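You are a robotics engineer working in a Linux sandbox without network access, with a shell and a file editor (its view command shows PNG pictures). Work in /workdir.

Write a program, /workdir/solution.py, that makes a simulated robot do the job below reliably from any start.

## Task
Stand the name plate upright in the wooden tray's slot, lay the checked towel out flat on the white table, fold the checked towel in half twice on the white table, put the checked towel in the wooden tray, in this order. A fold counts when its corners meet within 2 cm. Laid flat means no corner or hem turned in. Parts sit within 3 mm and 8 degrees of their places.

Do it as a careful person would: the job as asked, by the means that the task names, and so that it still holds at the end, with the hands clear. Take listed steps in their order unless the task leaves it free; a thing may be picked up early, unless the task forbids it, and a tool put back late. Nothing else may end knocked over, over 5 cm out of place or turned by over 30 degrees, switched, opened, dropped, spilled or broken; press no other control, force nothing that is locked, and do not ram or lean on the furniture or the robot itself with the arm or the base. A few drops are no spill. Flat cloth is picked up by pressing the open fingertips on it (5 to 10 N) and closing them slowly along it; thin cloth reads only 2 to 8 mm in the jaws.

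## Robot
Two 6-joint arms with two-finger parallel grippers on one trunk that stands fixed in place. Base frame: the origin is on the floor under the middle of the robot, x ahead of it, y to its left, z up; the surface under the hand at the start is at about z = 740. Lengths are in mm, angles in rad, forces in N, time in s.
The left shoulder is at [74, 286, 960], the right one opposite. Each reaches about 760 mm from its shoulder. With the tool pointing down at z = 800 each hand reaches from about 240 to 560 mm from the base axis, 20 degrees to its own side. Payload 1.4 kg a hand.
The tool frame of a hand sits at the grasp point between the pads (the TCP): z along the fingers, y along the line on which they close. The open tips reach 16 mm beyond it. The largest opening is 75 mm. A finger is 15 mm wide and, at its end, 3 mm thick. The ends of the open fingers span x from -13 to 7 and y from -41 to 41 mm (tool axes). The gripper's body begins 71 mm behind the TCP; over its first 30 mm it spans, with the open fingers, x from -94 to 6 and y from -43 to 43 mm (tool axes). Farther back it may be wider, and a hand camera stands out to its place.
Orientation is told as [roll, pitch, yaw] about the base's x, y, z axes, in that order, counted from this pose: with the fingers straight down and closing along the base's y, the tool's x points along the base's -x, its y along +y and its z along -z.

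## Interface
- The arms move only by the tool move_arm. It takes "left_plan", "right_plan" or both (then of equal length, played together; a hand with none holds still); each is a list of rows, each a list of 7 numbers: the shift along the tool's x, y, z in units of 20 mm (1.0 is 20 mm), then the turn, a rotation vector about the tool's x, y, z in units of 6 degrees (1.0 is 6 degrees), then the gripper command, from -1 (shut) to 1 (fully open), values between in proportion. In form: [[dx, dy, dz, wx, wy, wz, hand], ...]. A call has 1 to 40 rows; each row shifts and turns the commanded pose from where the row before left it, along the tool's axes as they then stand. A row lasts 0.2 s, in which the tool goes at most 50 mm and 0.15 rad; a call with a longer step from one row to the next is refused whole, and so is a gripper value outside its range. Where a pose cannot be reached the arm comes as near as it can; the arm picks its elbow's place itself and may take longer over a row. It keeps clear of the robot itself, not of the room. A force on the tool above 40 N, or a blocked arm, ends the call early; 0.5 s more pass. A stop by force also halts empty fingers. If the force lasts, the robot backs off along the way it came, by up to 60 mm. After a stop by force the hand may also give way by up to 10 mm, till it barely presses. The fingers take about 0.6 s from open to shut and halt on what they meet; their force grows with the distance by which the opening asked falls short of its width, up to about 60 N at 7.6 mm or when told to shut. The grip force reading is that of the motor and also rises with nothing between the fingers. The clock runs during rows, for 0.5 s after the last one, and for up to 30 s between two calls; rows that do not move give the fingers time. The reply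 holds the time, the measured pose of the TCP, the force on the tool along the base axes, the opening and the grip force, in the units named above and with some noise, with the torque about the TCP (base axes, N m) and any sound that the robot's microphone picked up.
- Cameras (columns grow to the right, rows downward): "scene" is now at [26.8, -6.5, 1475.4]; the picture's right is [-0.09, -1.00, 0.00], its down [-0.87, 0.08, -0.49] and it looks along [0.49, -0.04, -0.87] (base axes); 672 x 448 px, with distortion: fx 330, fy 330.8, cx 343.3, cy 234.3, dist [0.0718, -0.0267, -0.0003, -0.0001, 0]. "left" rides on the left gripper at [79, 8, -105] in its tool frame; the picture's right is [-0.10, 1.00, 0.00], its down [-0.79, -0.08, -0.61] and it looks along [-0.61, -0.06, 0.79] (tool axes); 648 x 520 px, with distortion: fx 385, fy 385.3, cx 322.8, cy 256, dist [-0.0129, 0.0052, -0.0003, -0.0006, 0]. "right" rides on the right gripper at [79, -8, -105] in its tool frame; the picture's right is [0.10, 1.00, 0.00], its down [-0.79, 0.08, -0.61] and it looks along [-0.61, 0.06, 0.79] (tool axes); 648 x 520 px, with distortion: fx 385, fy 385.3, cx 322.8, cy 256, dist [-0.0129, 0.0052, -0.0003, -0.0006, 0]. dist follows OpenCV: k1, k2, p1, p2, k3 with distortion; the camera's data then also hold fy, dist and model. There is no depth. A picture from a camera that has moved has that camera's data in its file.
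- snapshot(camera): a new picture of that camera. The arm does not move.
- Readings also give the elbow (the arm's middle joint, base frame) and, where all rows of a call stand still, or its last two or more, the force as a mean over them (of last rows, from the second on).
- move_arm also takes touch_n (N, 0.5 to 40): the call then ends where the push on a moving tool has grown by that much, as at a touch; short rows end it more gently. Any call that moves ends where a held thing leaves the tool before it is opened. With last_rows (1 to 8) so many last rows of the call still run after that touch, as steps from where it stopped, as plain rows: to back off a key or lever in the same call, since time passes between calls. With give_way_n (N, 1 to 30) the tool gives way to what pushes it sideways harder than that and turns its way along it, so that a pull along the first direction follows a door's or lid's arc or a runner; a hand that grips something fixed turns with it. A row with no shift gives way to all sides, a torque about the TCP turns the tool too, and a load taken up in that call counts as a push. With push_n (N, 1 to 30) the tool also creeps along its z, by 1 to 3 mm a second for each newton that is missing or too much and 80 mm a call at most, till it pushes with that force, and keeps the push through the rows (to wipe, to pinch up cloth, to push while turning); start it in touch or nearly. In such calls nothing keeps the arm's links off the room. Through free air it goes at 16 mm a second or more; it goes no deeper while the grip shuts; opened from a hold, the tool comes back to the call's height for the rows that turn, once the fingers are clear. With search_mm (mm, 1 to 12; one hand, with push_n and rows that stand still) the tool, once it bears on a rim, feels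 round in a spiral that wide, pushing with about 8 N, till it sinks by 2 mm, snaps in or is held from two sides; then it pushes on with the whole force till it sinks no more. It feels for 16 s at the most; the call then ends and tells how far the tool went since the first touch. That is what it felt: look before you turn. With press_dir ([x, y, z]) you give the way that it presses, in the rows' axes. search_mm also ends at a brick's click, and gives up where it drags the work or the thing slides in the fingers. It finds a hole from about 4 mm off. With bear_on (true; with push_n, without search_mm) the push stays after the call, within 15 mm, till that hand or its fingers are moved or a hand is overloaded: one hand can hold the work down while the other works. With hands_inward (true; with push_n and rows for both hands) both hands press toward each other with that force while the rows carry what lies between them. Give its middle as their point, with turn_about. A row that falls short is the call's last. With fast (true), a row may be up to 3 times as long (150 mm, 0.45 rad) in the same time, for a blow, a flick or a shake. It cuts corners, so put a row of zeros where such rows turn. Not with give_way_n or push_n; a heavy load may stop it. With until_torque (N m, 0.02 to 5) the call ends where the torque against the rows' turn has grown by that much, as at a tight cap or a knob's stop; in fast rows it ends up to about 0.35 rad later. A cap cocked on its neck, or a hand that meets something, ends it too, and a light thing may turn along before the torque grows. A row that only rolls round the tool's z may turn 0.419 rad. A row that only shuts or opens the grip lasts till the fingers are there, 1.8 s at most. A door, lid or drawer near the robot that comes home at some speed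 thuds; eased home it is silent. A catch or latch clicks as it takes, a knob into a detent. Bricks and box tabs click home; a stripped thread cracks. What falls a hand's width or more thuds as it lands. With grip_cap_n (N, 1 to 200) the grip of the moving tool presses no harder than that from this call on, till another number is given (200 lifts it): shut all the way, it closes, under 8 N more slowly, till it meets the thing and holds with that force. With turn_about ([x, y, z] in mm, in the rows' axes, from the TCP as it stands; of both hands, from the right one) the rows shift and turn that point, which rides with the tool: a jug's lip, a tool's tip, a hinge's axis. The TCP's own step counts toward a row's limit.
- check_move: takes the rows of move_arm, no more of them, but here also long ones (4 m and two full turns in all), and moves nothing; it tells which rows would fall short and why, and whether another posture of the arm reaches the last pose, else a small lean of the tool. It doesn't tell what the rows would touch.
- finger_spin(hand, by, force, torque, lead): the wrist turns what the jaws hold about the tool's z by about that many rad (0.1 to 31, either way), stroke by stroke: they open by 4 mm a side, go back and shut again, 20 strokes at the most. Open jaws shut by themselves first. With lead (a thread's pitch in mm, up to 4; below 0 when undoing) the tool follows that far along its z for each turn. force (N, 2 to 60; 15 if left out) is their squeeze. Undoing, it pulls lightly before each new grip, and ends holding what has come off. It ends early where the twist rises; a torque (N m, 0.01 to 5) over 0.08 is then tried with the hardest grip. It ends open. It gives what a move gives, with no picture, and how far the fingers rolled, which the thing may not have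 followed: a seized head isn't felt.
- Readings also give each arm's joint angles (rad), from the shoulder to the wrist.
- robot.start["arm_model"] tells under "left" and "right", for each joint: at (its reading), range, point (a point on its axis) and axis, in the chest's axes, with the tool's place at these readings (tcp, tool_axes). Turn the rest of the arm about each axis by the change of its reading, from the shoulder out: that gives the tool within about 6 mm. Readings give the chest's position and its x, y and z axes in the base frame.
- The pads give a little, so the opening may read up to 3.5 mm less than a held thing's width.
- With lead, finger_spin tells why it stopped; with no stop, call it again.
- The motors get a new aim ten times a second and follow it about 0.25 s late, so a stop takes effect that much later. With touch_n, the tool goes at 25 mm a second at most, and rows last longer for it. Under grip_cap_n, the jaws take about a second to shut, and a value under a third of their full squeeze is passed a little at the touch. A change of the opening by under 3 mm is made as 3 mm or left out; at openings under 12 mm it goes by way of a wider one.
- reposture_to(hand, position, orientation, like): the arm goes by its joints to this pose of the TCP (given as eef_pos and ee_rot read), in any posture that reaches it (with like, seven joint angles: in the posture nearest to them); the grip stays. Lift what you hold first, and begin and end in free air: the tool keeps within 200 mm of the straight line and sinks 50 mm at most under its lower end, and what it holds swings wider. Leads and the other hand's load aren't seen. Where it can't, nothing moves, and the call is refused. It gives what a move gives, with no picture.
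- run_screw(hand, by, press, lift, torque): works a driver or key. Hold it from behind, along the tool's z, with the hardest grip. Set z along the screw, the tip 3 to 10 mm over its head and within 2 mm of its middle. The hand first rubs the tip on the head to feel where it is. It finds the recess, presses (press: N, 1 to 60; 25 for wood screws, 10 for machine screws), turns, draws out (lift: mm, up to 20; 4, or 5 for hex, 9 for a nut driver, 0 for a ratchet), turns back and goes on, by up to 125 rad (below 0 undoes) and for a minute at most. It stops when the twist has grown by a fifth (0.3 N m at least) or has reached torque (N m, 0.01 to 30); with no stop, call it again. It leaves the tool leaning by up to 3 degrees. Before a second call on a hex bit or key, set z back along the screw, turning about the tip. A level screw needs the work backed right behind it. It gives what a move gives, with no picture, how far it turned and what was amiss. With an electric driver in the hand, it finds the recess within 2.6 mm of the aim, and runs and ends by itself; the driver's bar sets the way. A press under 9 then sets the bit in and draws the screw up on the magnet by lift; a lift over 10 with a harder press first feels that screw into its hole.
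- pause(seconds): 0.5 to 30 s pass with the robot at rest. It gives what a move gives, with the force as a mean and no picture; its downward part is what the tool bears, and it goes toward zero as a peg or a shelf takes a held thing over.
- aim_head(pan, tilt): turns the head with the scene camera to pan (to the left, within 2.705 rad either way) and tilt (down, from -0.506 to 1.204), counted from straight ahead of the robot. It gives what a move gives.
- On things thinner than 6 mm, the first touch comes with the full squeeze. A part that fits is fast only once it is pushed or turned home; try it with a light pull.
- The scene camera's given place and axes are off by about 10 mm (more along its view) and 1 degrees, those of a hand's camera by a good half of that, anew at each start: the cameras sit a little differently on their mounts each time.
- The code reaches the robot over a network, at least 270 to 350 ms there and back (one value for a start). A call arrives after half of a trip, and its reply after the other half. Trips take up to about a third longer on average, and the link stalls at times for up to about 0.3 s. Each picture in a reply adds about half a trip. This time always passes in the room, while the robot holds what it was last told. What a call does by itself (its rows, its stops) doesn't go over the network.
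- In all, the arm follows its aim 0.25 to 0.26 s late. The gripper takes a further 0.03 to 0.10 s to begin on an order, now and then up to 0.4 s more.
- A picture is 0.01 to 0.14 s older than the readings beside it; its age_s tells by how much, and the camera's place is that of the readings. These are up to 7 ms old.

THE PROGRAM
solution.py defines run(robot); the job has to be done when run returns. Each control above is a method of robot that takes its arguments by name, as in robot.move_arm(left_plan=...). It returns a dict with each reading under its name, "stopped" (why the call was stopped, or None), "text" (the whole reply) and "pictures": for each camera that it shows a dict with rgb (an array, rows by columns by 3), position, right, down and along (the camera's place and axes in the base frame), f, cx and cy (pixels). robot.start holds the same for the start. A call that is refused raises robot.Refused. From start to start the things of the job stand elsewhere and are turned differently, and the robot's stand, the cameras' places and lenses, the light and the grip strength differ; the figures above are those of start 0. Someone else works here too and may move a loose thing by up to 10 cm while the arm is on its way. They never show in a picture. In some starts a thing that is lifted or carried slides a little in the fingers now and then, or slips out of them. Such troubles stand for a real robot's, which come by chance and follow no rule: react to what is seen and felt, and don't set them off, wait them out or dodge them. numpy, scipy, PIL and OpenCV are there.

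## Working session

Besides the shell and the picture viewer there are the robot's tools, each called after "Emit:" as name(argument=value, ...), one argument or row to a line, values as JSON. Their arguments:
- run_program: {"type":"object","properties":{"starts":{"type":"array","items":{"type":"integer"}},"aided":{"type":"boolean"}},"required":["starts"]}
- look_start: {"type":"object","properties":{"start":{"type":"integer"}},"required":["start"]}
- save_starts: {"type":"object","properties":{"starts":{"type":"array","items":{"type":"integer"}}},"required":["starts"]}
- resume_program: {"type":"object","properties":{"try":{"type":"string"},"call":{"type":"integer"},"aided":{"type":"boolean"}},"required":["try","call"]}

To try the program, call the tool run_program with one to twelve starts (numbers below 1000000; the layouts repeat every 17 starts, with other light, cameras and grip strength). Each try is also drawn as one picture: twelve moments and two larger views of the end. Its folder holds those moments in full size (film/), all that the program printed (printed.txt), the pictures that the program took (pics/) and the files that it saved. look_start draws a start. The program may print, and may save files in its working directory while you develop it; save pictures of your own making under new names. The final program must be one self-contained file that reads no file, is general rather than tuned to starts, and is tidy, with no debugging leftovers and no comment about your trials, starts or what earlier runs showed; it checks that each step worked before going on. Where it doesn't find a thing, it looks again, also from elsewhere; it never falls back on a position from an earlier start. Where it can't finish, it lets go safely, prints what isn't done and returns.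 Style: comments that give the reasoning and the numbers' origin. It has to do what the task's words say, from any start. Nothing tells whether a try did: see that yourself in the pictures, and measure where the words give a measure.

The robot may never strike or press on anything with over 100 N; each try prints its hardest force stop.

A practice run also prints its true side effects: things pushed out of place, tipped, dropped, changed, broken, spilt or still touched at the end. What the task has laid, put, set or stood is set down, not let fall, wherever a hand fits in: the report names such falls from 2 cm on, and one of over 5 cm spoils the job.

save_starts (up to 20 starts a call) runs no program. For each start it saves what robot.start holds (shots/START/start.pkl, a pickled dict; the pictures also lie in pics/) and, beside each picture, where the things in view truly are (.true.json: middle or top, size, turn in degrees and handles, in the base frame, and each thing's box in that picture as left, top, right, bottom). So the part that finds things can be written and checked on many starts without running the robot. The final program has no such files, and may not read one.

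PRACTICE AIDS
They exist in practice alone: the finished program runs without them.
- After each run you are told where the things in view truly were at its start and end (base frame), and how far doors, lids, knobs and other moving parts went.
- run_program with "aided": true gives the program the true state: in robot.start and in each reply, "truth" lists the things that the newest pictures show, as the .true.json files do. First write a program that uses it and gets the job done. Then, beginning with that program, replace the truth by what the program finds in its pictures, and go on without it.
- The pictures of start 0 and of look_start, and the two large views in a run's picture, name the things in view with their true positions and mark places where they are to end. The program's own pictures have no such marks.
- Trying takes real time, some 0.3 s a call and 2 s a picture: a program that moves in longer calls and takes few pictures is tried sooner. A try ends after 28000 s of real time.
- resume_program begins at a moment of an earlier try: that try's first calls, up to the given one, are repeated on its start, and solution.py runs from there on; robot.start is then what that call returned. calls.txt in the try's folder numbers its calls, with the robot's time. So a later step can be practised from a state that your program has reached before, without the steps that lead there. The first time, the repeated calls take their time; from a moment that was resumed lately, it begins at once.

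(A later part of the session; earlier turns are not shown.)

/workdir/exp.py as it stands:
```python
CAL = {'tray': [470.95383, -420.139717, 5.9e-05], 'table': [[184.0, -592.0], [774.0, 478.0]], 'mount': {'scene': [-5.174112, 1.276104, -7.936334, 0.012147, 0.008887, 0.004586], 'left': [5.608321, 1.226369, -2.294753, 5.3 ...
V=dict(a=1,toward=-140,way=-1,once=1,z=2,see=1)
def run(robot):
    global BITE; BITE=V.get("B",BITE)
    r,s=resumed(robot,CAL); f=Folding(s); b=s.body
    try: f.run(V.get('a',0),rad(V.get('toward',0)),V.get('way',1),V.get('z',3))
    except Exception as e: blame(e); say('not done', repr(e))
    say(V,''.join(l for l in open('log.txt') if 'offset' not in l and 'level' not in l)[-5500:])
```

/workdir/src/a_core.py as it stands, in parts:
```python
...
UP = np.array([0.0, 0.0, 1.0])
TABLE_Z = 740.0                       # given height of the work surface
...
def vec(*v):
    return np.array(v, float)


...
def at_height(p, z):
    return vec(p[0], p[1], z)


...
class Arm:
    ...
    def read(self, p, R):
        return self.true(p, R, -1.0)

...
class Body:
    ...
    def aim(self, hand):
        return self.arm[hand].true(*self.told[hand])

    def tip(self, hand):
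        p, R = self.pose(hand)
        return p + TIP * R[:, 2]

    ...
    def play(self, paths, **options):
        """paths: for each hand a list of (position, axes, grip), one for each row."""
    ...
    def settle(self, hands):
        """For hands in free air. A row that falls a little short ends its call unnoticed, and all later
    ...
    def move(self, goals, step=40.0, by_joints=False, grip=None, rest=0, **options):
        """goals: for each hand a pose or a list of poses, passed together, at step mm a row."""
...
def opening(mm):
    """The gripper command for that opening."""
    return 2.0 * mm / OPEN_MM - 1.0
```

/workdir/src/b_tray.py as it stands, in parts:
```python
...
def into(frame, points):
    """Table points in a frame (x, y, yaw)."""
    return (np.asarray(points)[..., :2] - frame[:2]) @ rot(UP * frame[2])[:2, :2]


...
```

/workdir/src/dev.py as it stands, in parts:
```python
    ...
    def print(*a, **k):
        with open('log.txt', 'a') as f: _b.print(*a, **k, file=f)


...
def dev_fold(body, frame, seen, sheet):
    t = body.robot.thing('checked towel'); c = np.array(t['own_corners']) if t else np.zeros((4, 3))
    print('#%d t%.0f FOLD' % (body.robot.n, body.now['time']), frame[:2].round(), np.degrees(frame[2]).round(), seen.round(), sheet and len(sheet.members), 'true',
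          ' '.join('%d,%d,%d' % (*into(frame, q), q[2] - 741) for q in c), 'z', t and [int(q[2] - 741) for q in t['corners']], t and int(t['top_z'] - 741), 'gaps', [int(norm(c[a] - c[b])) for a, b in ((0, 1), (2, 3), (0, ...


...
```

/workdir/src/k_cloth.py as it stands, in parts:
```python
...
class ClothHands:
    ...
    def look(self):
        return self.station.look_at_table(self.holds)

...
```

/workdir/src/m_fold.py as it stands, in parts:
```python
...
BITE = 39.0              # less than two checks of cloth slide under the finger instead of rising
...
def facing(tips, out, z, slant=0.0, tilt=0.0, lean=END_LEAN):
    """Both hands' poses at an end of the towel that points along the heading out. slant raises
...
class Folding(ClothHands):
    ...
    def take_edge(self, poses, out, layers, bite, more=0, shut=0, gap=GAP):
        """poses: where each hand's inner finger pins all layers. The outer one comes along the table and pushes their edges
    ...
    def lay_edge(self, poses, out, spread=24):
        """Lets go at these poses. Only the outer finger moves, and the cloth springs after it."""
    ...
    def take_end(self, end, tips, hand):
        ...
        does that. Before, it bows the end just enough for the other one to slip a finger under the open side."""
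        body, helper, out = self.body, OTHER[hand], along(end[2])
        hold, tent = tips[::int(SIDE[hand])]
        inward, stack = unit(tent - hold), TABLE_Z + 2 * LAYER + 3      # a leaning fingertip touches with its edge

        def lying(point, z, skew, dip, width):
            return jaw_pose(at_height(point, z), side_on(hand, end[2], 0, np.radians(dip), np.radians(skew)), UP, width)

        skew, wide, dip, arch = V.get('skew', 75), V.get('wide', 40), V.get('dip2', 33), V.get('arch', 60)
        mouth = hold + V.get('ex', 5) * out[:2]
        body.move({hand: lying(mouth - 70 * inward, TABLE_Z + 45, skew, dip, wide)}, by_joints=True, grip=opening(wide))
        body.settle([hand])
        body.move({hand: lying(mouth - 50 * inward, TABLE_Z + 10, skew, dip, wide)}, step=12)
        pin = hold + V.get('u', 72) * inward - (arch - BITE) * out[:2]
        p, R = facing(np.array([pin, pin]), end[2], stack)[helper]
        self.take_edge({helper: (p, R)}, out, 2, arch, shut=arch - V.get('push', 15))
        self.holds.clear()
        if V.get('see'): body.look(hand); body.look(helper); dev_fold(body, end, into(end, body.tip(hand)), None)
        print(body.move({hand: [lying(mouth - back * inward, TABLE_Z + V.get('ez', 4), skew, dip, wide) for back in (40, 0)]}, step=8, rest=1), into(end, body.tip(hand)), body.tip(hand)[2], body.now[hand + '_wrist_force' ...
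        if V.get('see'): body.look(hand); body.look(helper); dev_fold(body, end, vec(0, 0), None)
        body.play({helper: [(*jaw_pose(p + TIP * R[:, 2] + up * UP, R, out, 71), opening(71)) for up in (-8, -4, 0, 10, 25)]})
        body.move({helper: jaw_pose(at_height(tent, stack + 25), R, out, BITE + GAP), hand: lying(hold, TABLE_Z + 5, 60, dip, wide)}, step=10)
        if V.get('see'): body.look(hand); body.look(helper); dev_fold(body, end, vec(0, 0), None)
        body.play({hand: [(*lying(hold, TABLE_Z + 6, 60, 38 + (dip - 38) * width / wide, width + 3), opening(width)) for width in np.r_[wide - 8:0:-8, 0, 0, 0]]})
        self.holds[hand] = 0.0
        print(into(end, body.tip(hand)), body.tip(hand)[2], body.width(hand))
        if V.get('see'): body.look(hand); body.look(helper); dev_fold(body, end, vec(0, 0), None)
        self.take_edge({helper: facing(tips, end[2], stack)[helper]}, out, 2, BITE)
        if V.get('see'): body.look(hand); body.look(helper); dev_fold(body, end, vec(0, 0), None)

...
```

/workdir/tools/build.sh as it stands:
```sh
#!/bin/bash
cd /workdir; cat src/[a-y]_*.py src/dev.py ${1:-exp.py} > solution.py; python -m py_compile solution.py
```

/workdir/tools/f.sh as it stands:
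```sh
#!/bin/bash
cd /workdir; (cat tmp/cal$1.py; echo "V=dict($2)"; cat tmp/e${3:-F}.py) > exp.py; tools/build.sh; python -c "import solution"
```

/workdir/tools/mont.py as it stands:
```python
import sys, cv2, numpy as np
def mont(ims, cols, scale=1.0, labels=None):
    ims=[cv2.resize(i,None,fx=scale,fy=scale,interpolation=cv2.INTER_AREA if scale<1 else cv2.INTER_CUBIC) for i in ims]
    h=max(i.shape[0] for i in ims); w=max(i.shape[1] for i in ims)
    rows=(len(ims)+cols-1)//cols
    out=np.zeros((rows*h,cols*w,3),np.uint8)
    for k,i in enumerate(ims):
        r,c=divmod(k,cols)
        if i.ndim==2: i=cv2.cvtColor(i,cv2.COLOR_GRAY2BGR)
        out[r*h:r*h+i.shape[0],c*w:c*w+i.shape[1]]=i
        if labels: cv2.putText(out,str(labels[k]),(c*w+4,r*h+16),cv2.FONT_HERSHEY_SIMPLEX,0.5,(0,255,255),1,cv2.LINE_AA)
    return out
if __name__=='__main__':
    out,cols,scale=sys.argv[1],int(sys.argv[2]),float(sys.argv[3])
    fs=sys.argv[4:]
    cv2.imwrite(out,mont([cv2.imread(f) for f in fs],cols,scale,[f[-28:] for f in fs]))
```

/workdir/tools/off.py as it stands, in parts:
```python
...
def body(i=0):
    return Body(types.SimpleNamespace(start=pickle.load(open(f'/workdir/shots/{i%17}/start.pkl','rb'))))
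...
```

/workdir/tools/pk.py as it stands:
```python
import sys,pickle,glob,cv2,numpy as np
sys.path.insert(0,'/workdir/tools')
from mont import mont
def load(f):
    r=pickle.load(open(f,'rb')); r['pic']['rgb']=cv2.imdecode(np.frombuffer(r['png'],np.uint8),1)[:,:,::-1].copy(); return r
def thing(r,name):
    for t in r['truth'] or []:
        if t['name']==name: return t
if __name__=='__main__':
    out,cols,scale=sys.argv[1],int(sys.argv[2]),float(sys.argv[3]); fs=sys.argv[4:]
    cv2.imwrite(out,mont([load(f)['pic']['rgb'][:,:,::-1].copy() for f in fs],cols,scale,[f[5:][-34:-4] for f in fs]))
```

View /workdir/tmp/a.png

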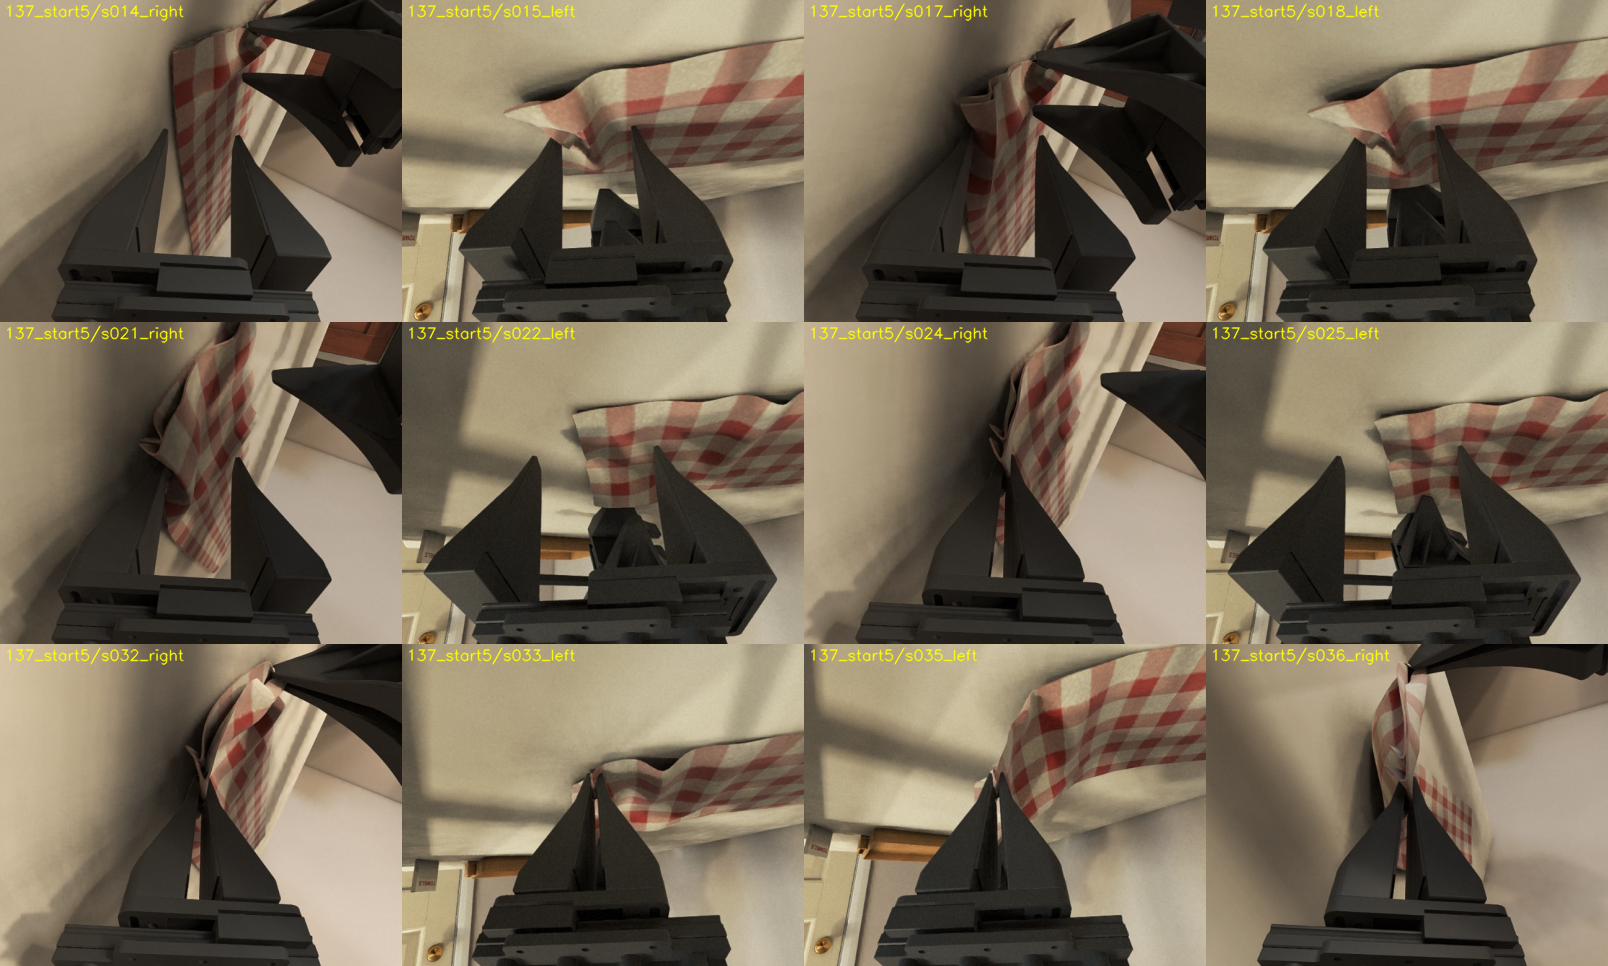

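```bash
cd /workdir
python - <<'EOF'
s=open('src/m_fold.py').read()
s=s.replace("mouth = hold + V.get('ex', 5) * out[:2]","mouth = hold + V.get('ex', 1) * out[:2] - V.get('d0', 6) * inward")
s=s.replace("V.get('skew', 75), V.get('wide', 40)","V.get('skew', 85), V.get('wide', 32)").replace("V.get('u', 72)","V.get('u', 18)").replace("V.get('push', 15)","V.get('push', 20)")
s=s.replace("for back in (40, 0)]","for back in (32, 0)]").replace("(-8, -4, 0, 10, 25)","(-8, -4, 0, 10, 25, 40)")
open('src/m_fold.py','w').write(s)
EOF
tools/f.sh 57_5 "a=1,toward=-140,way=-1,once=1,z=2,see=1,stop=1"
```

```text
(no output)
```

Emit:
resume_program(
  try="131_start5",
  call=169,
  aided=true,
)

```text
start 5: the program ran to its end; ended at 438 s after 32 calls; force stops 0; side effects: linen towel is still touched; picture: runs/138_start5/film.png
truly, at the start (base frame, mm): name plate middle [238.0, -357.0, 768.0], turned -58.0 degrees; checked towel middle [447.0, 238.0, 759.0], its own corners [[408.0, 245.0, 741.0], [339.0, 164.0, 770.0], [445.0, 144.0, 741.0], [608.0, 287.0, 741.0]], 30% lying open; white table top [480.0, -55.0, 740.0], turned -90.0 degrees; linen tray top [470.0, -420.0, 746.0], turned -90.0 degrees; wooden tray middle [461.0, -420.0, 755.0], turned -90.0 degrees
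truly, at the end (base frame, mm): name plate middle [238.0, -357.0, 768.0], turned -58.0 degrees; checked towel middle [508.0, 148.0, 742.0], its own corners [[378.0, -40.0, 742.0], [380.0, -40.0, 741.0], [723.0, 229.0, 741.0], [719.0, 224.0, 744.0]], 50% lying open; white table top [480.0, -55.0, 740.0], turned -90.0 degrees; wooden tray middle [461.0, -420.0, 755.0], turned -90.0 degrees
not done Trouble('stop')
{'a': 1, 'toward': -140, 'way': -1, 'once': 1, 'z': 2, 'see': 1, 'stop': 1} #2 t394 FOLD [519. 155.] -142.0 [436. 157.] 44 true 222,72,2 223,71,1 -215,67,0 -209,68,3 z [6, 6, 2, 0] 9 gaps [1, 7, 431, 438, 437, 432]
  settle r 9 0.5
   end [ 2.4 -1.7] [ -1.2 160.4] [ 3.5 -3.1] [293.6  82.9] [393.6 -42.5]
   end [0.1 0. ] [ -1.  160.3] [ 3.1 -2.9] [293.5  82.8] [393.6 -42.5]
#6 t402 FOLD [344.  20.] -142.0 [ -1. 160.] None true 1,73,2 2,73,1 -435,71,0 -429,72,3 z [6, 6, 2, 0] 9 gaps [1, 7, 431, 438, 437, 432]
   miss [-0.6  1.5  0. ]
#13 edge [('l', 39.0, array([-15.8, -15.5,  -0.5]))]
#15 t416 FOLD [344.  20.] -142.0 [-22. 108.] None true -2,69,8 -9,74,0 -428,73,0 -422,75,3 z [5, 6, 8, 0] 25 gaps [11, 6, 420, 418, 425, 413]
fell short [-20.9 104.4] 793.5592380553015 [-3.6, -1.0, 0.6]
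#18 t418 FOLD [344.  20.] -142.0 [0. 0.] None true -2,69,8 -9,74,0 -428,73,0 -422,75,3 z [5, 6, 8, 0] 25 gaps [11, 6, 420, 418, 425, 413]
#22 t424 FOLD [344.  20.] -142.0 [0. 0.] None true -6,65,2 -5,65,0 -429,73,0 -422,75,2 z [4, 7, 0, 0] 17 gaps [2, 6, 416, 423, 422, 417]
[-40.5  53.9] 748.1000476945335 0.0
#25 t427 FOLD [344.  20.] -142.0 [0. 0.] None true 0,78,1 0,76,0 -429,73,0 -422,75,2 z [4, 4, 1, 0] 9 gaps [1, 6, 422, 429, 428, 422]
   miss [-2.8  1.3 -0. ]
#30 edge [('l', 3.5, array([-2.9, -3.5, -0.9]))]
#32 t437 FOLD [344.  20.] -142.0 [0. 0.] None true 10,68,1 8,69,0 -427,71,0 -421,72,3 z [4, 14, 0, 0] 21 gaps [2, 7, 431, 435, 437, 429]
Trouble run:1960 second_fold:2167 stop
```

```bash
cd /workdir; python tools/pk.py tmp/a.png 4 0.62 runs/138_start5/s01[3-9]*.pkl runs/138_start5/s02*.pkl; python - <<'EOF'
import pickle,glob
for f in sorted(glob.glob('/workdir/runs/138_start5/s01*.pkl')):
    r=pickle.load(open(f,'rb')); s=r['state']; print(f[-14:], s['right_eef_pos'], s['right_ee_rot'], s['left_eef_pos'], s['stopped'])
EOF
```

```text
s014_right.pkl [431.8, -58.1, 809.9] [0.489, -0.401, 1.487] [392.9, 19.7, 757.2] None
/s015_left.pkl [431.8, -58.1, 809.9] [0.489, -0.401, 1.487] [392.9, 19.7, 757.2] None
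s017_right.pkl [428.9, -56.6, 806.4] [0.53, -0.394, 1.421] [392.8, 19.7, 757.1] None
/s018_left.pkl [428.9, -56.6, 806.4] [0.53, -0.394, 1.421] [392.8, 19.7, 757.1] None
```

View /workdir/tmp/a.png

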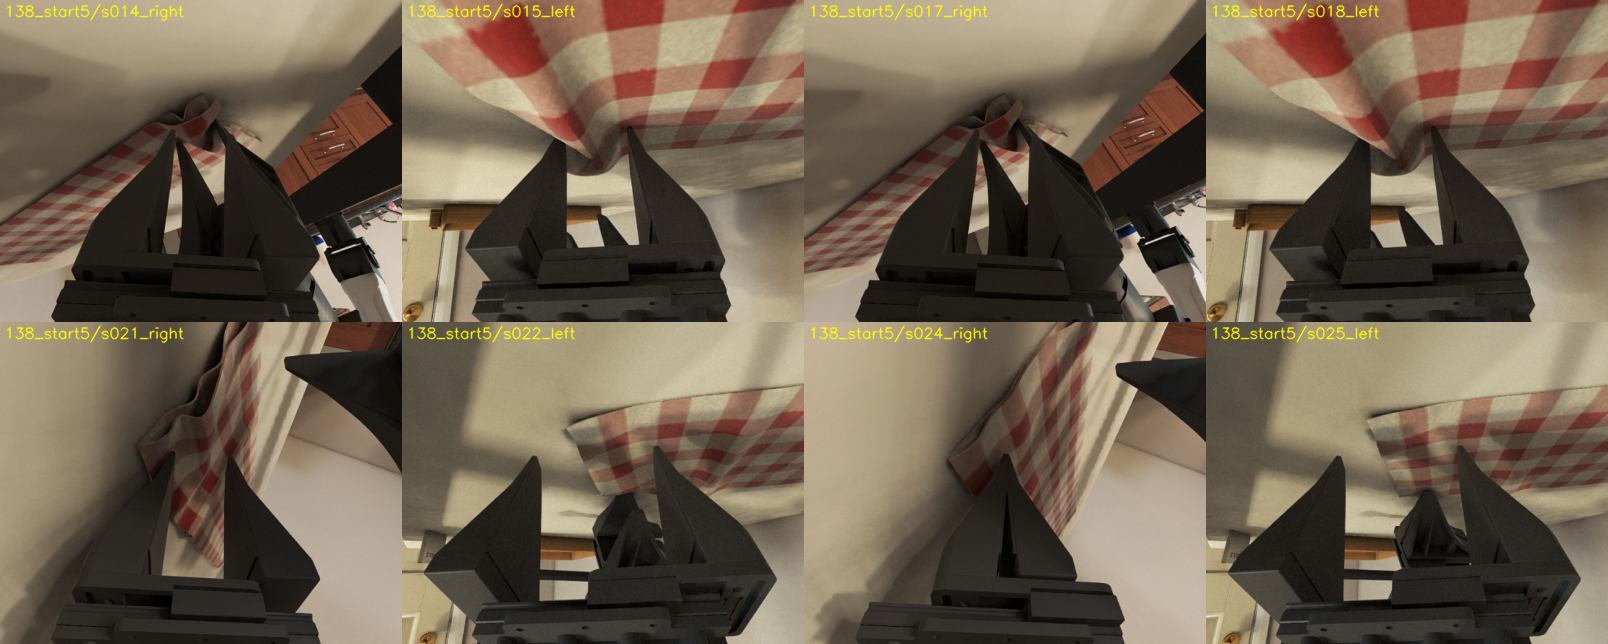

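```bash
cd /workdir
python - <<'EOF'
s=open('src/m_fold.py').read()
a=s.index("        skew, wide, dip, arch ="); b=s.index("        body.play({hand: [(*lying(hold, TABLE_Z + 6")
s=s[:a]+'''        skew, wide, dip = V.get('skew', 70), V.get('wide', 42), V.get('dip2', 33)
        mouth = hold + V.get('ex', -24) * out[:2] + V.get('d0', 4) * inward
        body.move({hand: lying(mouth - 62 * inward, TABLE_Z + 45, skew, dip, wide)}, by_joints=True, grip=opening(wide))
        body.settle([hand])
        pin = hold + V.get('u', 34) * inward
        p, R = facing(np.array([pin, pin]), end[2], stack)[helper]
        self.take_edge({helper: (p, R)}, out, 2, BITE)
        body.move({helper: (p + V.get('lift2', 52) * UP - V.get('in2', 10) * out, R), hand: lying(mouth - 55 * inward, TABLE_Z + 8, skew, dip, wide)}, step=10)
        if V.get('see'): body.look(hand); body.look(helper); dev_fold(body, end, into(end, body.tip(hand)), None)
        print(body.move({hand: [lying(mouth - back * inward, TABLE_Z + V.get('ez', 4), skew, dip, wide) for back in (40, 0)]}, step=8, rest=1), into(end, body.tip(hand)), body.tip(hand)[2], body.now[hand + '_wrist_force'])
        if V.get('see'): body.look(hand); body.look(helper); dev_fold(body, end, vec(0, 0), None)
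        self.lay_edge({helper: (p + V.get('low2', 30) * UP - 2 * out, R)}, out)
        if V.get('see'): body.look(hand); dev_fold(body, end, vec(0, 0), None)
        body.move({helper: (body.aim(helper)[0] + 60 * at_height(inward, 0), R), hand: lying(hold, TABLE_Z + 5, 60, dip, wide)}, step=8)
        if V.get('see'): body.look(hand); body.look(helper); dev_fold(body, end, vec(0, 0), None)
'''+s[b:]
open('src/m_fold.py','w').write(s)
EOF
tools/f.sh 57_5 "a=1,toward=-140,way=-1,once=1,z=2,see=1,stop=1"
```

```text
(no output)
```

Emit:
resume_program(
  try="131_start5",
  call=169,
  aided=true,
)

```text
start 5: the program ran to its end; ended at 452 s after 37 calls; force stops 0; side effects: linen towel is still touched; picture: runs/139_start5/film.png
truly, at the start (base frame, mm): name plate middle [238.0, -357.0, 768.0], turned -58.0 degrees; checked towel middle [447.0, 238.0, 759.0], its own corners [[408.0, 245.0, 741.0], [339.0, 164.0, 770.0], [445.0, 144.0, 741.0], [608.0, 287.0, 741.0]], 30% lying open; white table top [480.0, -55.0, 740.0], turned -90.0 degrees; linen tray top [470.0, -420.0, 746.0], turned -90.0 degrees; wooden tray middle [461.0, -420.0, 755.0], turned -90.0 degrees
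truly, at the end (base frame, mm): name plate middle [238.0, -357.0, 768.0], turned -58.0 degrees; checked towel middle [506.0, 151.0, 743.0], its own corners [[378.0, -30.0, 773.0], [378.0, -30.0, 771.0], [721.0, 228.0, 741.0], [718.0, 223.0, 744.0]], 49% lying open; white table top [480.0, -55.0, 740.0], turned -90.0 degrees; wooden tray middle [461.0, -420.0, 755.0], turned -90.0 degrees
not done Trouble('stop')
{'a': 1, 'toward': -140, 'way': -1, 'once': 1, 'z': 2, 'see': 1, 'stop': 1} #2 t394 FOLD [519. 155.] -142.0 [436. 157.] 44 true 222,72,2 223,71,1 -215,67,0 -209,68,3 z [6, 6, 2, 0] 9 gaps [1, 7, 431, 438, 437, 432]
  settle r 9 0.5
   end [ 2.4 -1.8] [ -1.2 160.2] [ 3.5 -3.1] [293.6  83. ] [393.5 -42.3]
   end [0.1 0.1] [ -1.1 160.3] [ 3.1 -3. ] [293.5  82.9] [393.5 -42.5]
#6 t402 FOLD [343.  20.] -142.0 [ -1. 160.] None true 1,74,2 2,73,1 -435,70,0 -429,72,3 z [6, 6, 2, 0] 9 gaps [1, 7, 431, 438, 437, 432]
   miss [-1.2  1.8  0. ]
#12 edge [('l', 5.5, array([-1.2, -4.9, -0.5]))]
#15 t420 FOLD [343.  20.] -142.0 [-69. 100.] None true -27,67,60 -24,62,57 -429,70,0 -424,73,4 z [5, 14, 60, 0] 64 gaps [7, 7, 400, 409, 406, 403]
False [-69.6  48.7] 762.7750379223803 [1.9, -0.6, 0.2]
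#18 t423 FOLD [343.  20.] -142.0 [0. 0.] None true -28,68,59 -24,63,56 -429,70,0 -424,73,4 z [5, 14, 59, 0] 64 gaps [7, 7, 399, 408, 405, 402]
   laid [array([ 1. ,  0.7, -0. ])]
#22 t430 FOLD [343.  20.] -142.0 [0. 0.] None true 0,69,2 2,69,0 -429,70,0 -424,73,4 z [5, 1, 0, 0] 16 gaps [2, 7, 424, 431, 430, 426]
#25 t433 FOLD [343.  20.] -142.0 [0. 0.] None true 5,65,8 4,65,4 -428,71,0 -422,74,3 z [7, 1, 8, 0] 18 gaps [4, 7, 428, 433, 434, 427]
[-40.5  52.7] 751.7179720469326 3.1
#28 t436 FOLD [343.  20.] -142.0 [0. 0.] None true 5,64,27 4,65,26 -428,71,0 -422,74,3 z [7, 0, 27, 0] 29 gaps [1, 7, 429, 434, 435, 428]
   miss [-3.5  1.5 -0. ]
   miss [-0.  -0.5 -0. ]
#35 edge [('l', 6.2, array([ 1.6, -4.5, -0.9]))]
#37 t451 FOLD [343.  20.] -142.0 [0. 0.] None true 3,60,32 3,60,30 -425,70,0 -419,72,3 z [5, 14, 30, 0] 32 gaps [2, 6, 424, 430, 430, 424]
Trouble run:1960 second_fold:2167 stop
```

```bash
cd /workdir; python tools/pk.py tmp/a.png 4 0.62 runs/139_start5/s01[3-9]*.pkl runs/139_start5/s02*.pkl runs/139_start5/s03*.pkl
```

```text
(no output)
```

View /workdir/tmp/a.png

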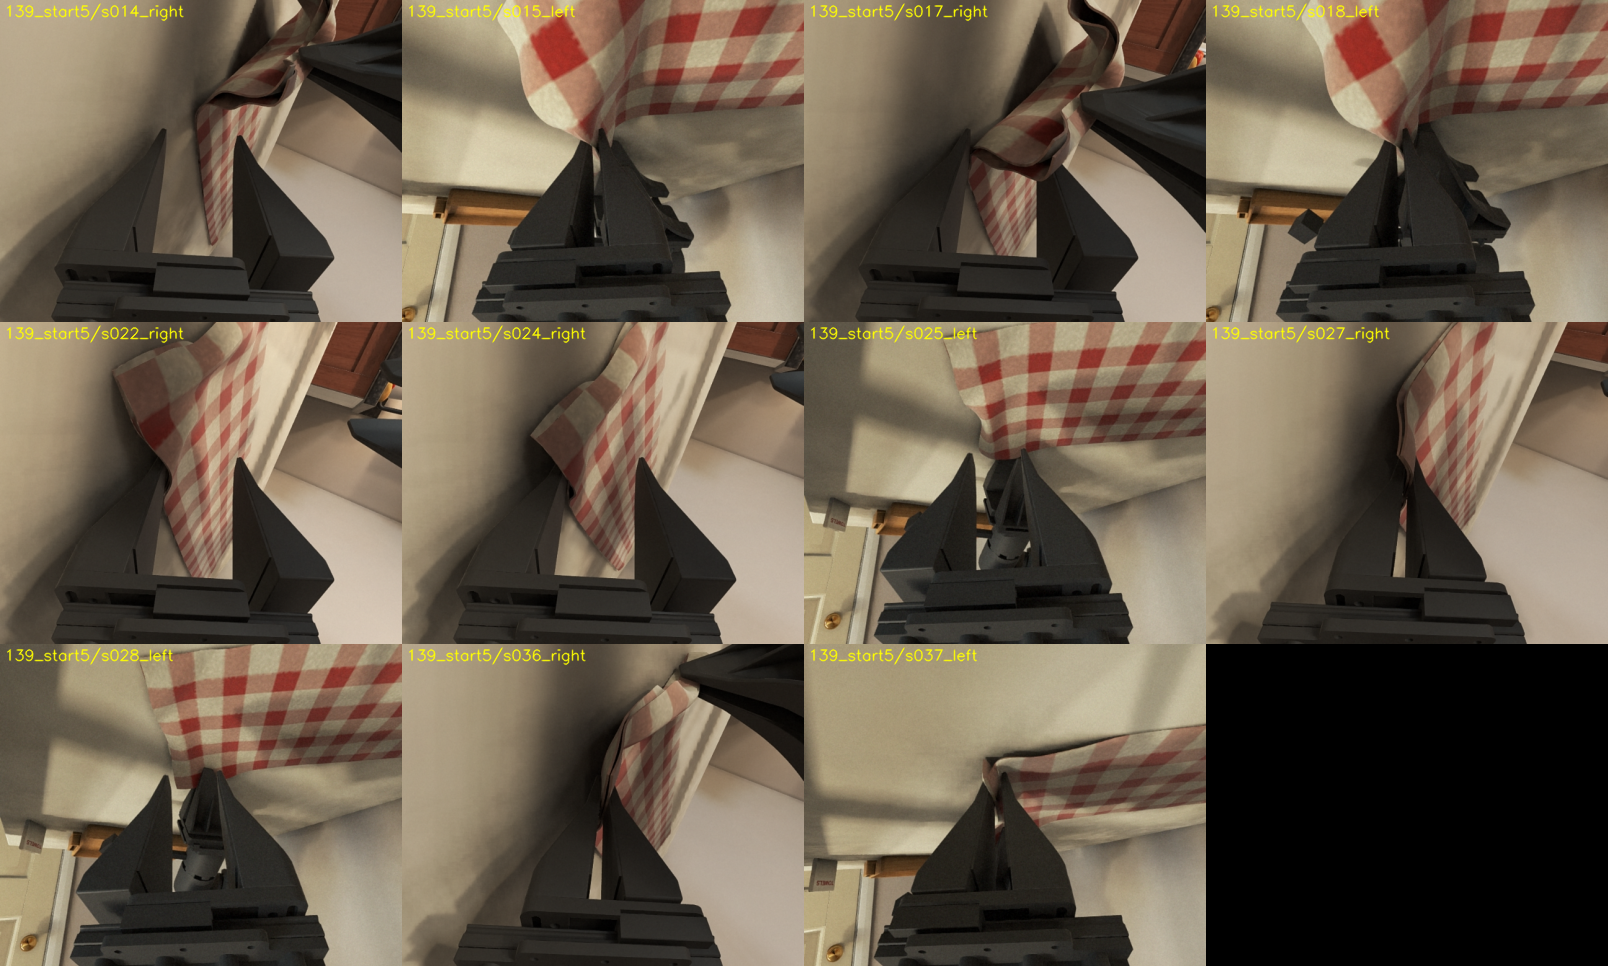

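```bash
cd /workdir
tools/f.sh 57_5 "a=1,toward=-140,way=-1,once=1,z=3,see=1,in2=0,lift2=48,ex=-29,deep=33"
```

```text
(no output)
```

Emit:
resume_program(
  try="131_start5",
  call=169,
  aided=true,
)

```text
start 5: the program ran to its end; ended at 638 s after 125 calls; force stops 0; side effects: none; picture: runs/140_start5/film.png
truly, at the start (base frame, mm): name plate middle [238.0, -357.0, 768.0], turned -58.0 degrees; checked towel middle [447.0, 238.0, 759.0], its own corners [[408.0, 245.0, 741.0], [339.0, 164.0, 770.0], [445.0, 144.0, 741.0], [608.0, 287.0, 741.0]], 30% lying open; white table top [480.0, -55.0, 740.0], turned -90.0 degrees; linen tray top [470.0, -420.0, 746.0], turned -90.0 degrees; wooden tray middle [461.0, -420.0, 755.0], turned -90.0 degrees
truly, at the end (base frame, mm): name plate middle [238.0, -357.0, 768.0], turned -58.0 degrees; checked towel middle [454.0, -422.0, 751.0], its own corners [[557.0, -343.0, 748.0], [562.0, -345.0, 747.0], [560.0, -360.0, 748.0], [543.0, -340.0, 747.0]], 25% lying open; white table top [480.0, -55.0, 740.0], turned -90.0 degrees; linen tray top [470.0, -420.0, 746.0], turned -90.0 degrees; wooden tray middle [461.0, -420.0, 755.0], turned -90.0 degrees
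e true 3,73,44 2,74,37 3,73,2 -11,82,0 z [7, 2, 44, 0] 44 gaps [7, 17, 47, 35, 42, 40]
   slip [(array([393.5, -64.7, 758.2]), np.float64(52.0))]
#54 t486 FOLD [355. -14.] -180.0 [0. 0.] None true 2,69,6 2,77,3 3,73,2 -11,82,0 z [5, 2, 3, 1] 35 gaps [8, 17, 20, 4, 5, 15]
   laid [array([ 2.7, -3.3,  3.3])]
#59 t493 FOLD [355. -14.] -180.0 [0. 0.] None true 12,75,3 13,76,1 6,72,0 -8,80,0 z [3, 0, 1, 1] 25 gaps [2, 17, 21, 8, 7, 22]
#63 t508 FOLD [355. -14.] -180.0 [0. 0.] None true 12,76,2 15,75,1 7,71,0 -6,79,0 z [3, 0, 1, 1] 25 gaps [3, 16, 19, 9, 7, 22]
#65 t513 FOLD [454. -10.] 185.0 [214. 175.] 20 true 118,70,2 121,68,1 113,65,0 100,74,0 z [3, 0, 1, 1] 25 gaps [3, 16, 19, 9, 7, 22]
#72 t535 FOLD [428.  68.] 48.0 [214. 166.] 20 true 109,77,2 111,76,0 104,72,0 89,81,0 z [0, 15, 4, 0] 25 gaps [3, 16, 20, 8, 7, 22]
#79 t552 FOLD [410.  64.] 9.0 [220. 170.] 23 true 108,74,2 110,74,0 102,70,0 88,78,0 z [0, 15, 4, 0] 25 gaps [2, 16, 20, 8, 7, 22]
#85 t567 FOLD [409.  63.] 1.0 [220. 172.] 23 true 108,74,2 110,72,0 103,68,0 88,77,0 z [0, 14, 4, 0] 25 gaps [3, 17, 20, 8, 8, 22]
  settle r 10 0.1
#90 t576 FOLD [415. -20.] -89.0 [ 4. 35.] None true -157,104,2 -155,106,0 -151,99,0 -160,84,0 z [0, 14, 4, 0] 25 gaps [3, 17, 20, 8, 8, 22]
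   miss [-1.7  1.2  0. ]
#99 edge [('l', 6.6, array([-4.9, -1.5, -1.6]))]
#102 t596 FOLD [415. -20.] -89.0 [6. 0.] None true -157,88,2 -156,93,0 -151,89,0 -158,75,0 z [0, 44, 44, 0] 70 gaps [5, 15, 13, 6, 6, 18]
False [394.7  30.6 772.5] [-0.6, -2.0, 0.5]
#106 t603 FOLD [415. -20.] -89.0 [0. 0.] None true -159,88,2 -157,93,1 -152,89,0 -159,75,0 z [1, 33, 54, 0] 69 gaps [5, 15, 13, 6, 7, 18]
   laid [array([ 4.6, -1.6,  4. ])]
#111 t614 FOLD [415. -20.] -89.0 [0. 0.] None true -162,91,2 -160,96,1 -155,92,0 -162,78,0 z [1, 12, 18, 0] 32 gaps [5, 15, 13, 6, 7, 18]
#113 t618 FOLD [415. -20.] -89.0 [4. 0.] None true -164,91,2 -162,96,1 -156,92,0 -163,78,0 z [1, 13, 19, 0] 43 gaps [5, 15, 13, 7, 8, 18]
#116 t623 FOLD [ 470. -421.] -0.0 [0. 0.] None true 73,304,1 78,300,0 74,291,0 60,300,0 z [1, 11, 35, 45] 91 gaps [6, 16, 13, 9, 13, 18]
#119 t628 FOLD [ 470. -421.] -0.0 [0. 0.] None true 84,106,12 89,103,10 87,88,7 71,107,14 z [10, 20, 38, 48] 93 gaps [6, 25, 13, 15, 18, 18]
#121 t632 FOLD [ 470. -421.] -0.0 [4. 0.] None true 86,78,7 91,76,6 89,61,7 72,81,6 z [6, 21, 21, 15] 56 gaps [5, 26, 14, 15, 17, 19]
#125 t638 FOLD [ 470. -421.] -0.0 [0. 0.] None true 86,78,7 91,76,6 89,61,7 72,81,6 z [6, 20, 17, 13] 30 gaps [5, 26, 14, 15, 17, 19]
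```

```bash
cd /workdir; grep -v -e level -e offset runs/140_start5/log.txt | head -n 36 | cut -c1-200; python tools/pk.py tmp/a.png 4 0.62 runs/140_start5/s03[8-9]*.pkl runs/140_start5/s04*.pkl runs/140_start5/s05*.pkl runs/140_start5/s06[0-5]*.pkl
```

```text
#2 t394 FOLD [519. 155.] -142.0 [436. 157.] 44 true 222,72,2 223,71,1 -215,67,0 -209,68,3 z [6, 6, 2, 0] 9 gaps [1, 7, 431, 438, 437, 432]
   end [ 2.6 -2.5] [ -1.9 158.6] [ 3.4 -2.9] [293.2  82.5] [392.8 -40.9]
   end [0.2 0.1] [ -1.6 158.6] [ 3.2 -2.8] [293.   82.2] [392.8 -41. ]
#5 t400 FOLD [343.  21.] -142.0 [ -2. 159.] None true 1,74,2 2,74,1 -435,73,0 -429,74,3 z [6, 6, 2, 0] 9 gaps [1, 7, 431, 438, 437, 432]
   miss [-1.8  1.8  0. ]
#12 edge [('l', 4.3, array([-1.9, -2.6, -0.5]))]
#15 t420 FOLD [343.  21.] -142.0 [-75.  92.] None true -19,68,55 -17,64,52 -429,73,0 -424,75,4 z [5, 24, 55, 0] 60 gaps [6, 7, 407, 415, 413, 410]
False [-71.4  36.1] 764.1031102137729 [3.2, 1.1, -0.5]
#18 t423 FOLD [343.  21.] -142.0 [0. 0.] None true -25,71,47 -20,67,45 -429,73,0 -424,75,4 z [5, 25, 47, 0] 61 gaps [6, 7, 401, 411, 407, 405]
   laid [array([2.2, 0.1, 2.1])]
#22 t430 FOLD [343.  21.] -142.0 [0. 0.] None true -22,70,0 -40,69,5 -429,73,0 -424,75,4 z [5, 0, 0, 0] 40 gaps [19, 7, 402, 389, 407, 383]
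#25 t433 FOLD [343.  21.] -142.0 [0. 0.] None true 5,68,23 2,67,21 -429,73,0 -424,75,3 z [5, 0, 23, 0] 27 gaps [4, 6, 430, 432, 436, 426]
[-39.5  46.1] 754.917903565696 2.3
#28 t436 FOLD [343.  21.] -142.0 [0. 0.] None true 3,67,34 1,66,31 -429,73,0 -424,75,3 z [5, 0, 34, 0] 38 gaps [4, 6, 429, 431, 434, 426]
   miss [-3.8  2.  -0. ]
   miss [-0.1 -1.1 -0. ]
#35 edge [('l', 5.1, array([ 1.7, -6.4, -1.1]))]
#37 t451 FOLD [343.  21.] -142.0 [0. 0.] None true 2,63,42 1,64,35 -424,69,0 -419,71,3 z [4, 1, 42, 0] 42 gaps [7, 6, 424, 427, 429, 422]
   w [4.7, 2.3]
   w [4.7, 2.3]
   w [4.7, 2.3]
#43 t463 FOLD [0. 0.] 0.0 [0. 0.] None true 218,-85,459 215,-81,456 232,-102,31 244,-90,34 z [432, 31, 47, 410] 459 gaps [5, 17, 425, 425, 428, 423]
   w [4.7, 2.3]
#45 t472 FOLD [0. 0.] 0.0 [0. 0.] None true 611,-78,197 609,-72,197 351,-87,2 366,-96,0 z [157, 0, 2, 138] 197 gaps [6, 17, 314, 323, 325, 313]
   w [4.3, 2.3]
   end [-5.  13.8] [-12.3 158.1] [-1.   0.6] [349.1  65.2] [360.7 -92.9]
   end [ 0.  -0.2] [-12.7 158.2] [-0.5  0.1] [349.2  65.5] [360.6 -92.8]
#48 t476 FOLD [355. -14.] -180.0 [-13. 158.] None true -54,65,128 -52,61,126 3,73,2 -11,82,0 z [0, 0, 2, 15] 132 gaps [4, 17, 135, 136, 138, 134]
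   w [4.3, 2.3]
#51 t482 FOLD [355. -14.] -180.0 [-39.  51.] None true 3,73,44 2,74,37 3,73,2 -11,82,0 z [7, 2, 44, 0] 44 gaps [7, 17, 47, 35, 42, 40]
   slip [(array([393.5, -64.7, 758.2]), np.float64(52.0))]
#54 t486 FOLD [355. -14.] -180.0 [0. 0.] None true 2,69,6 2,77,3 3,73,2 -11,82,0 z [5, 2, 3, 1] 35 gaps [8, 17, 20, 4, 5, 15]
   laid [array([ 2.7, -3.3,  3.3])]
#59 t493 FOLD [355. -14.] -180.0 [0. 0.] None true 12,75,3 13,76,1 6,72,0 -8,80,0 z [3, 0, 1, 1] 25 gaps [2, 17, 21, 8, 7, 22]
#63 t508 FOLD [355. -14.] -180.0 [0. 0.] None true 12,76,2 15,75,1 7,71,0 -6,79,0 z [3, 0, 1, 1] 25 gaps [3, 16, 19, 9, 7, 22]
#65 t513 FOLD [454. -10.] 185.0 [214. 175.] 20 true 118,70,2 121,68,1 113,65,0 100,74,0 z [3, 0, 1, 1] 25 gaps [3, 16, 19, 9, 7, 22]
```

View /workdir/tmp/a.png

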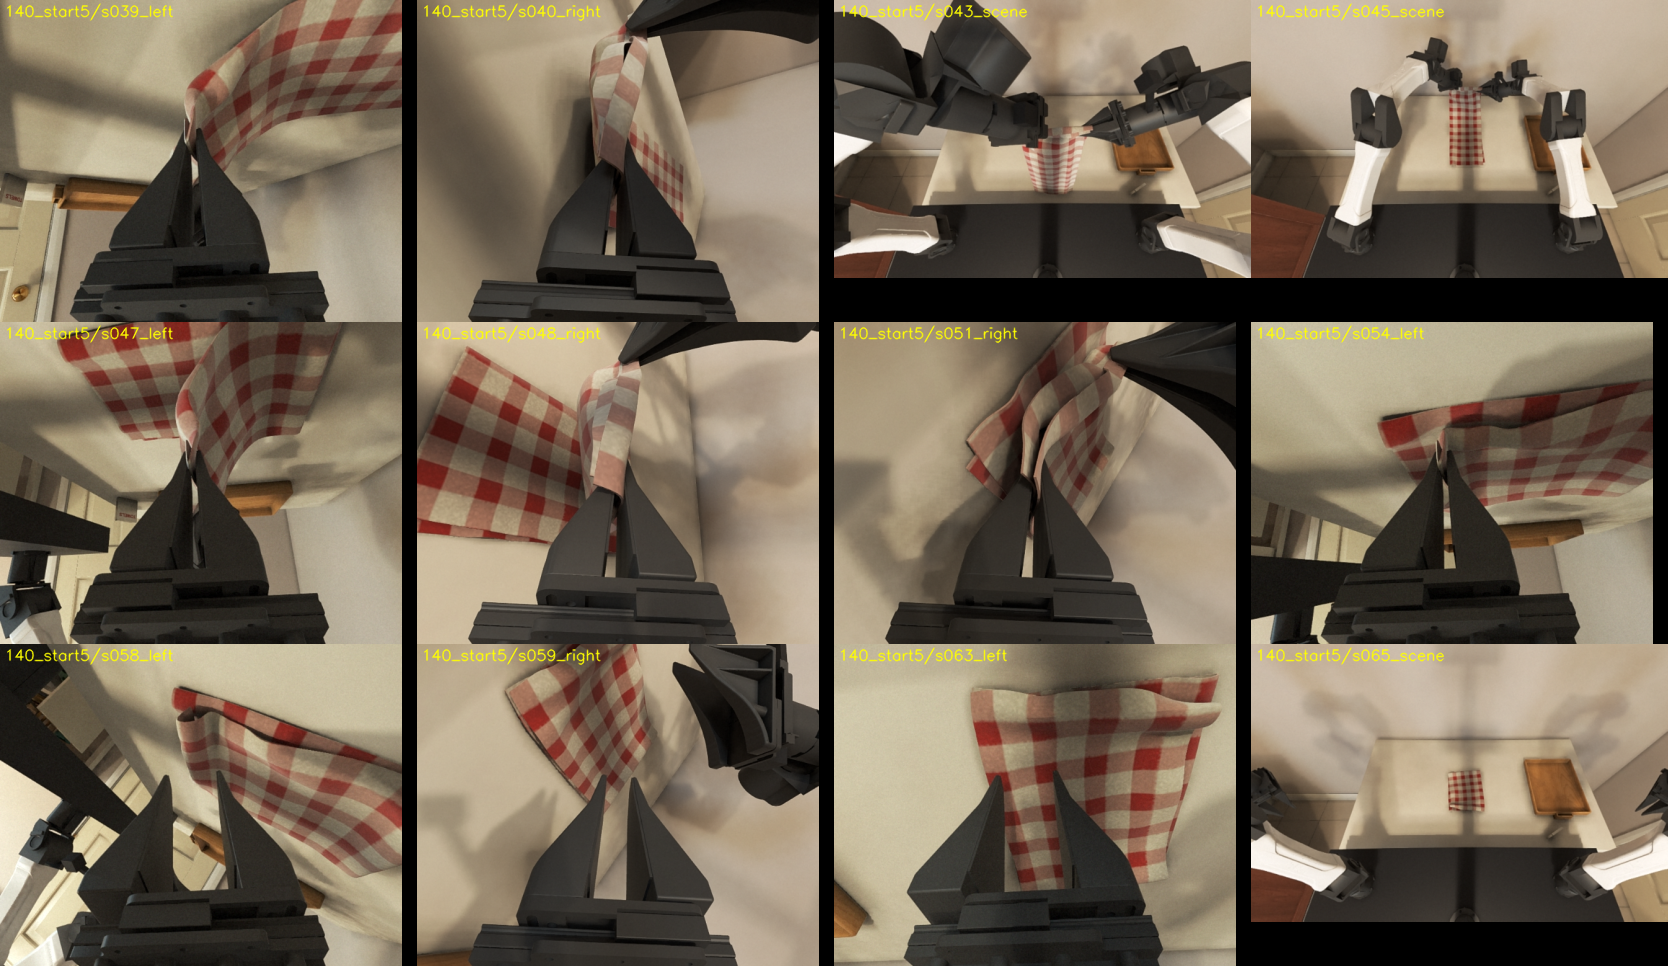

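```bash
cd /workdir
python tools/pk.py tmp/a.png 4 0.62 runs/140_start5/s10[1-9]*.pkl runs/140_start5/s11*.pkl runs/140_start5/s12*.pkl
```

```text
(no output)
```

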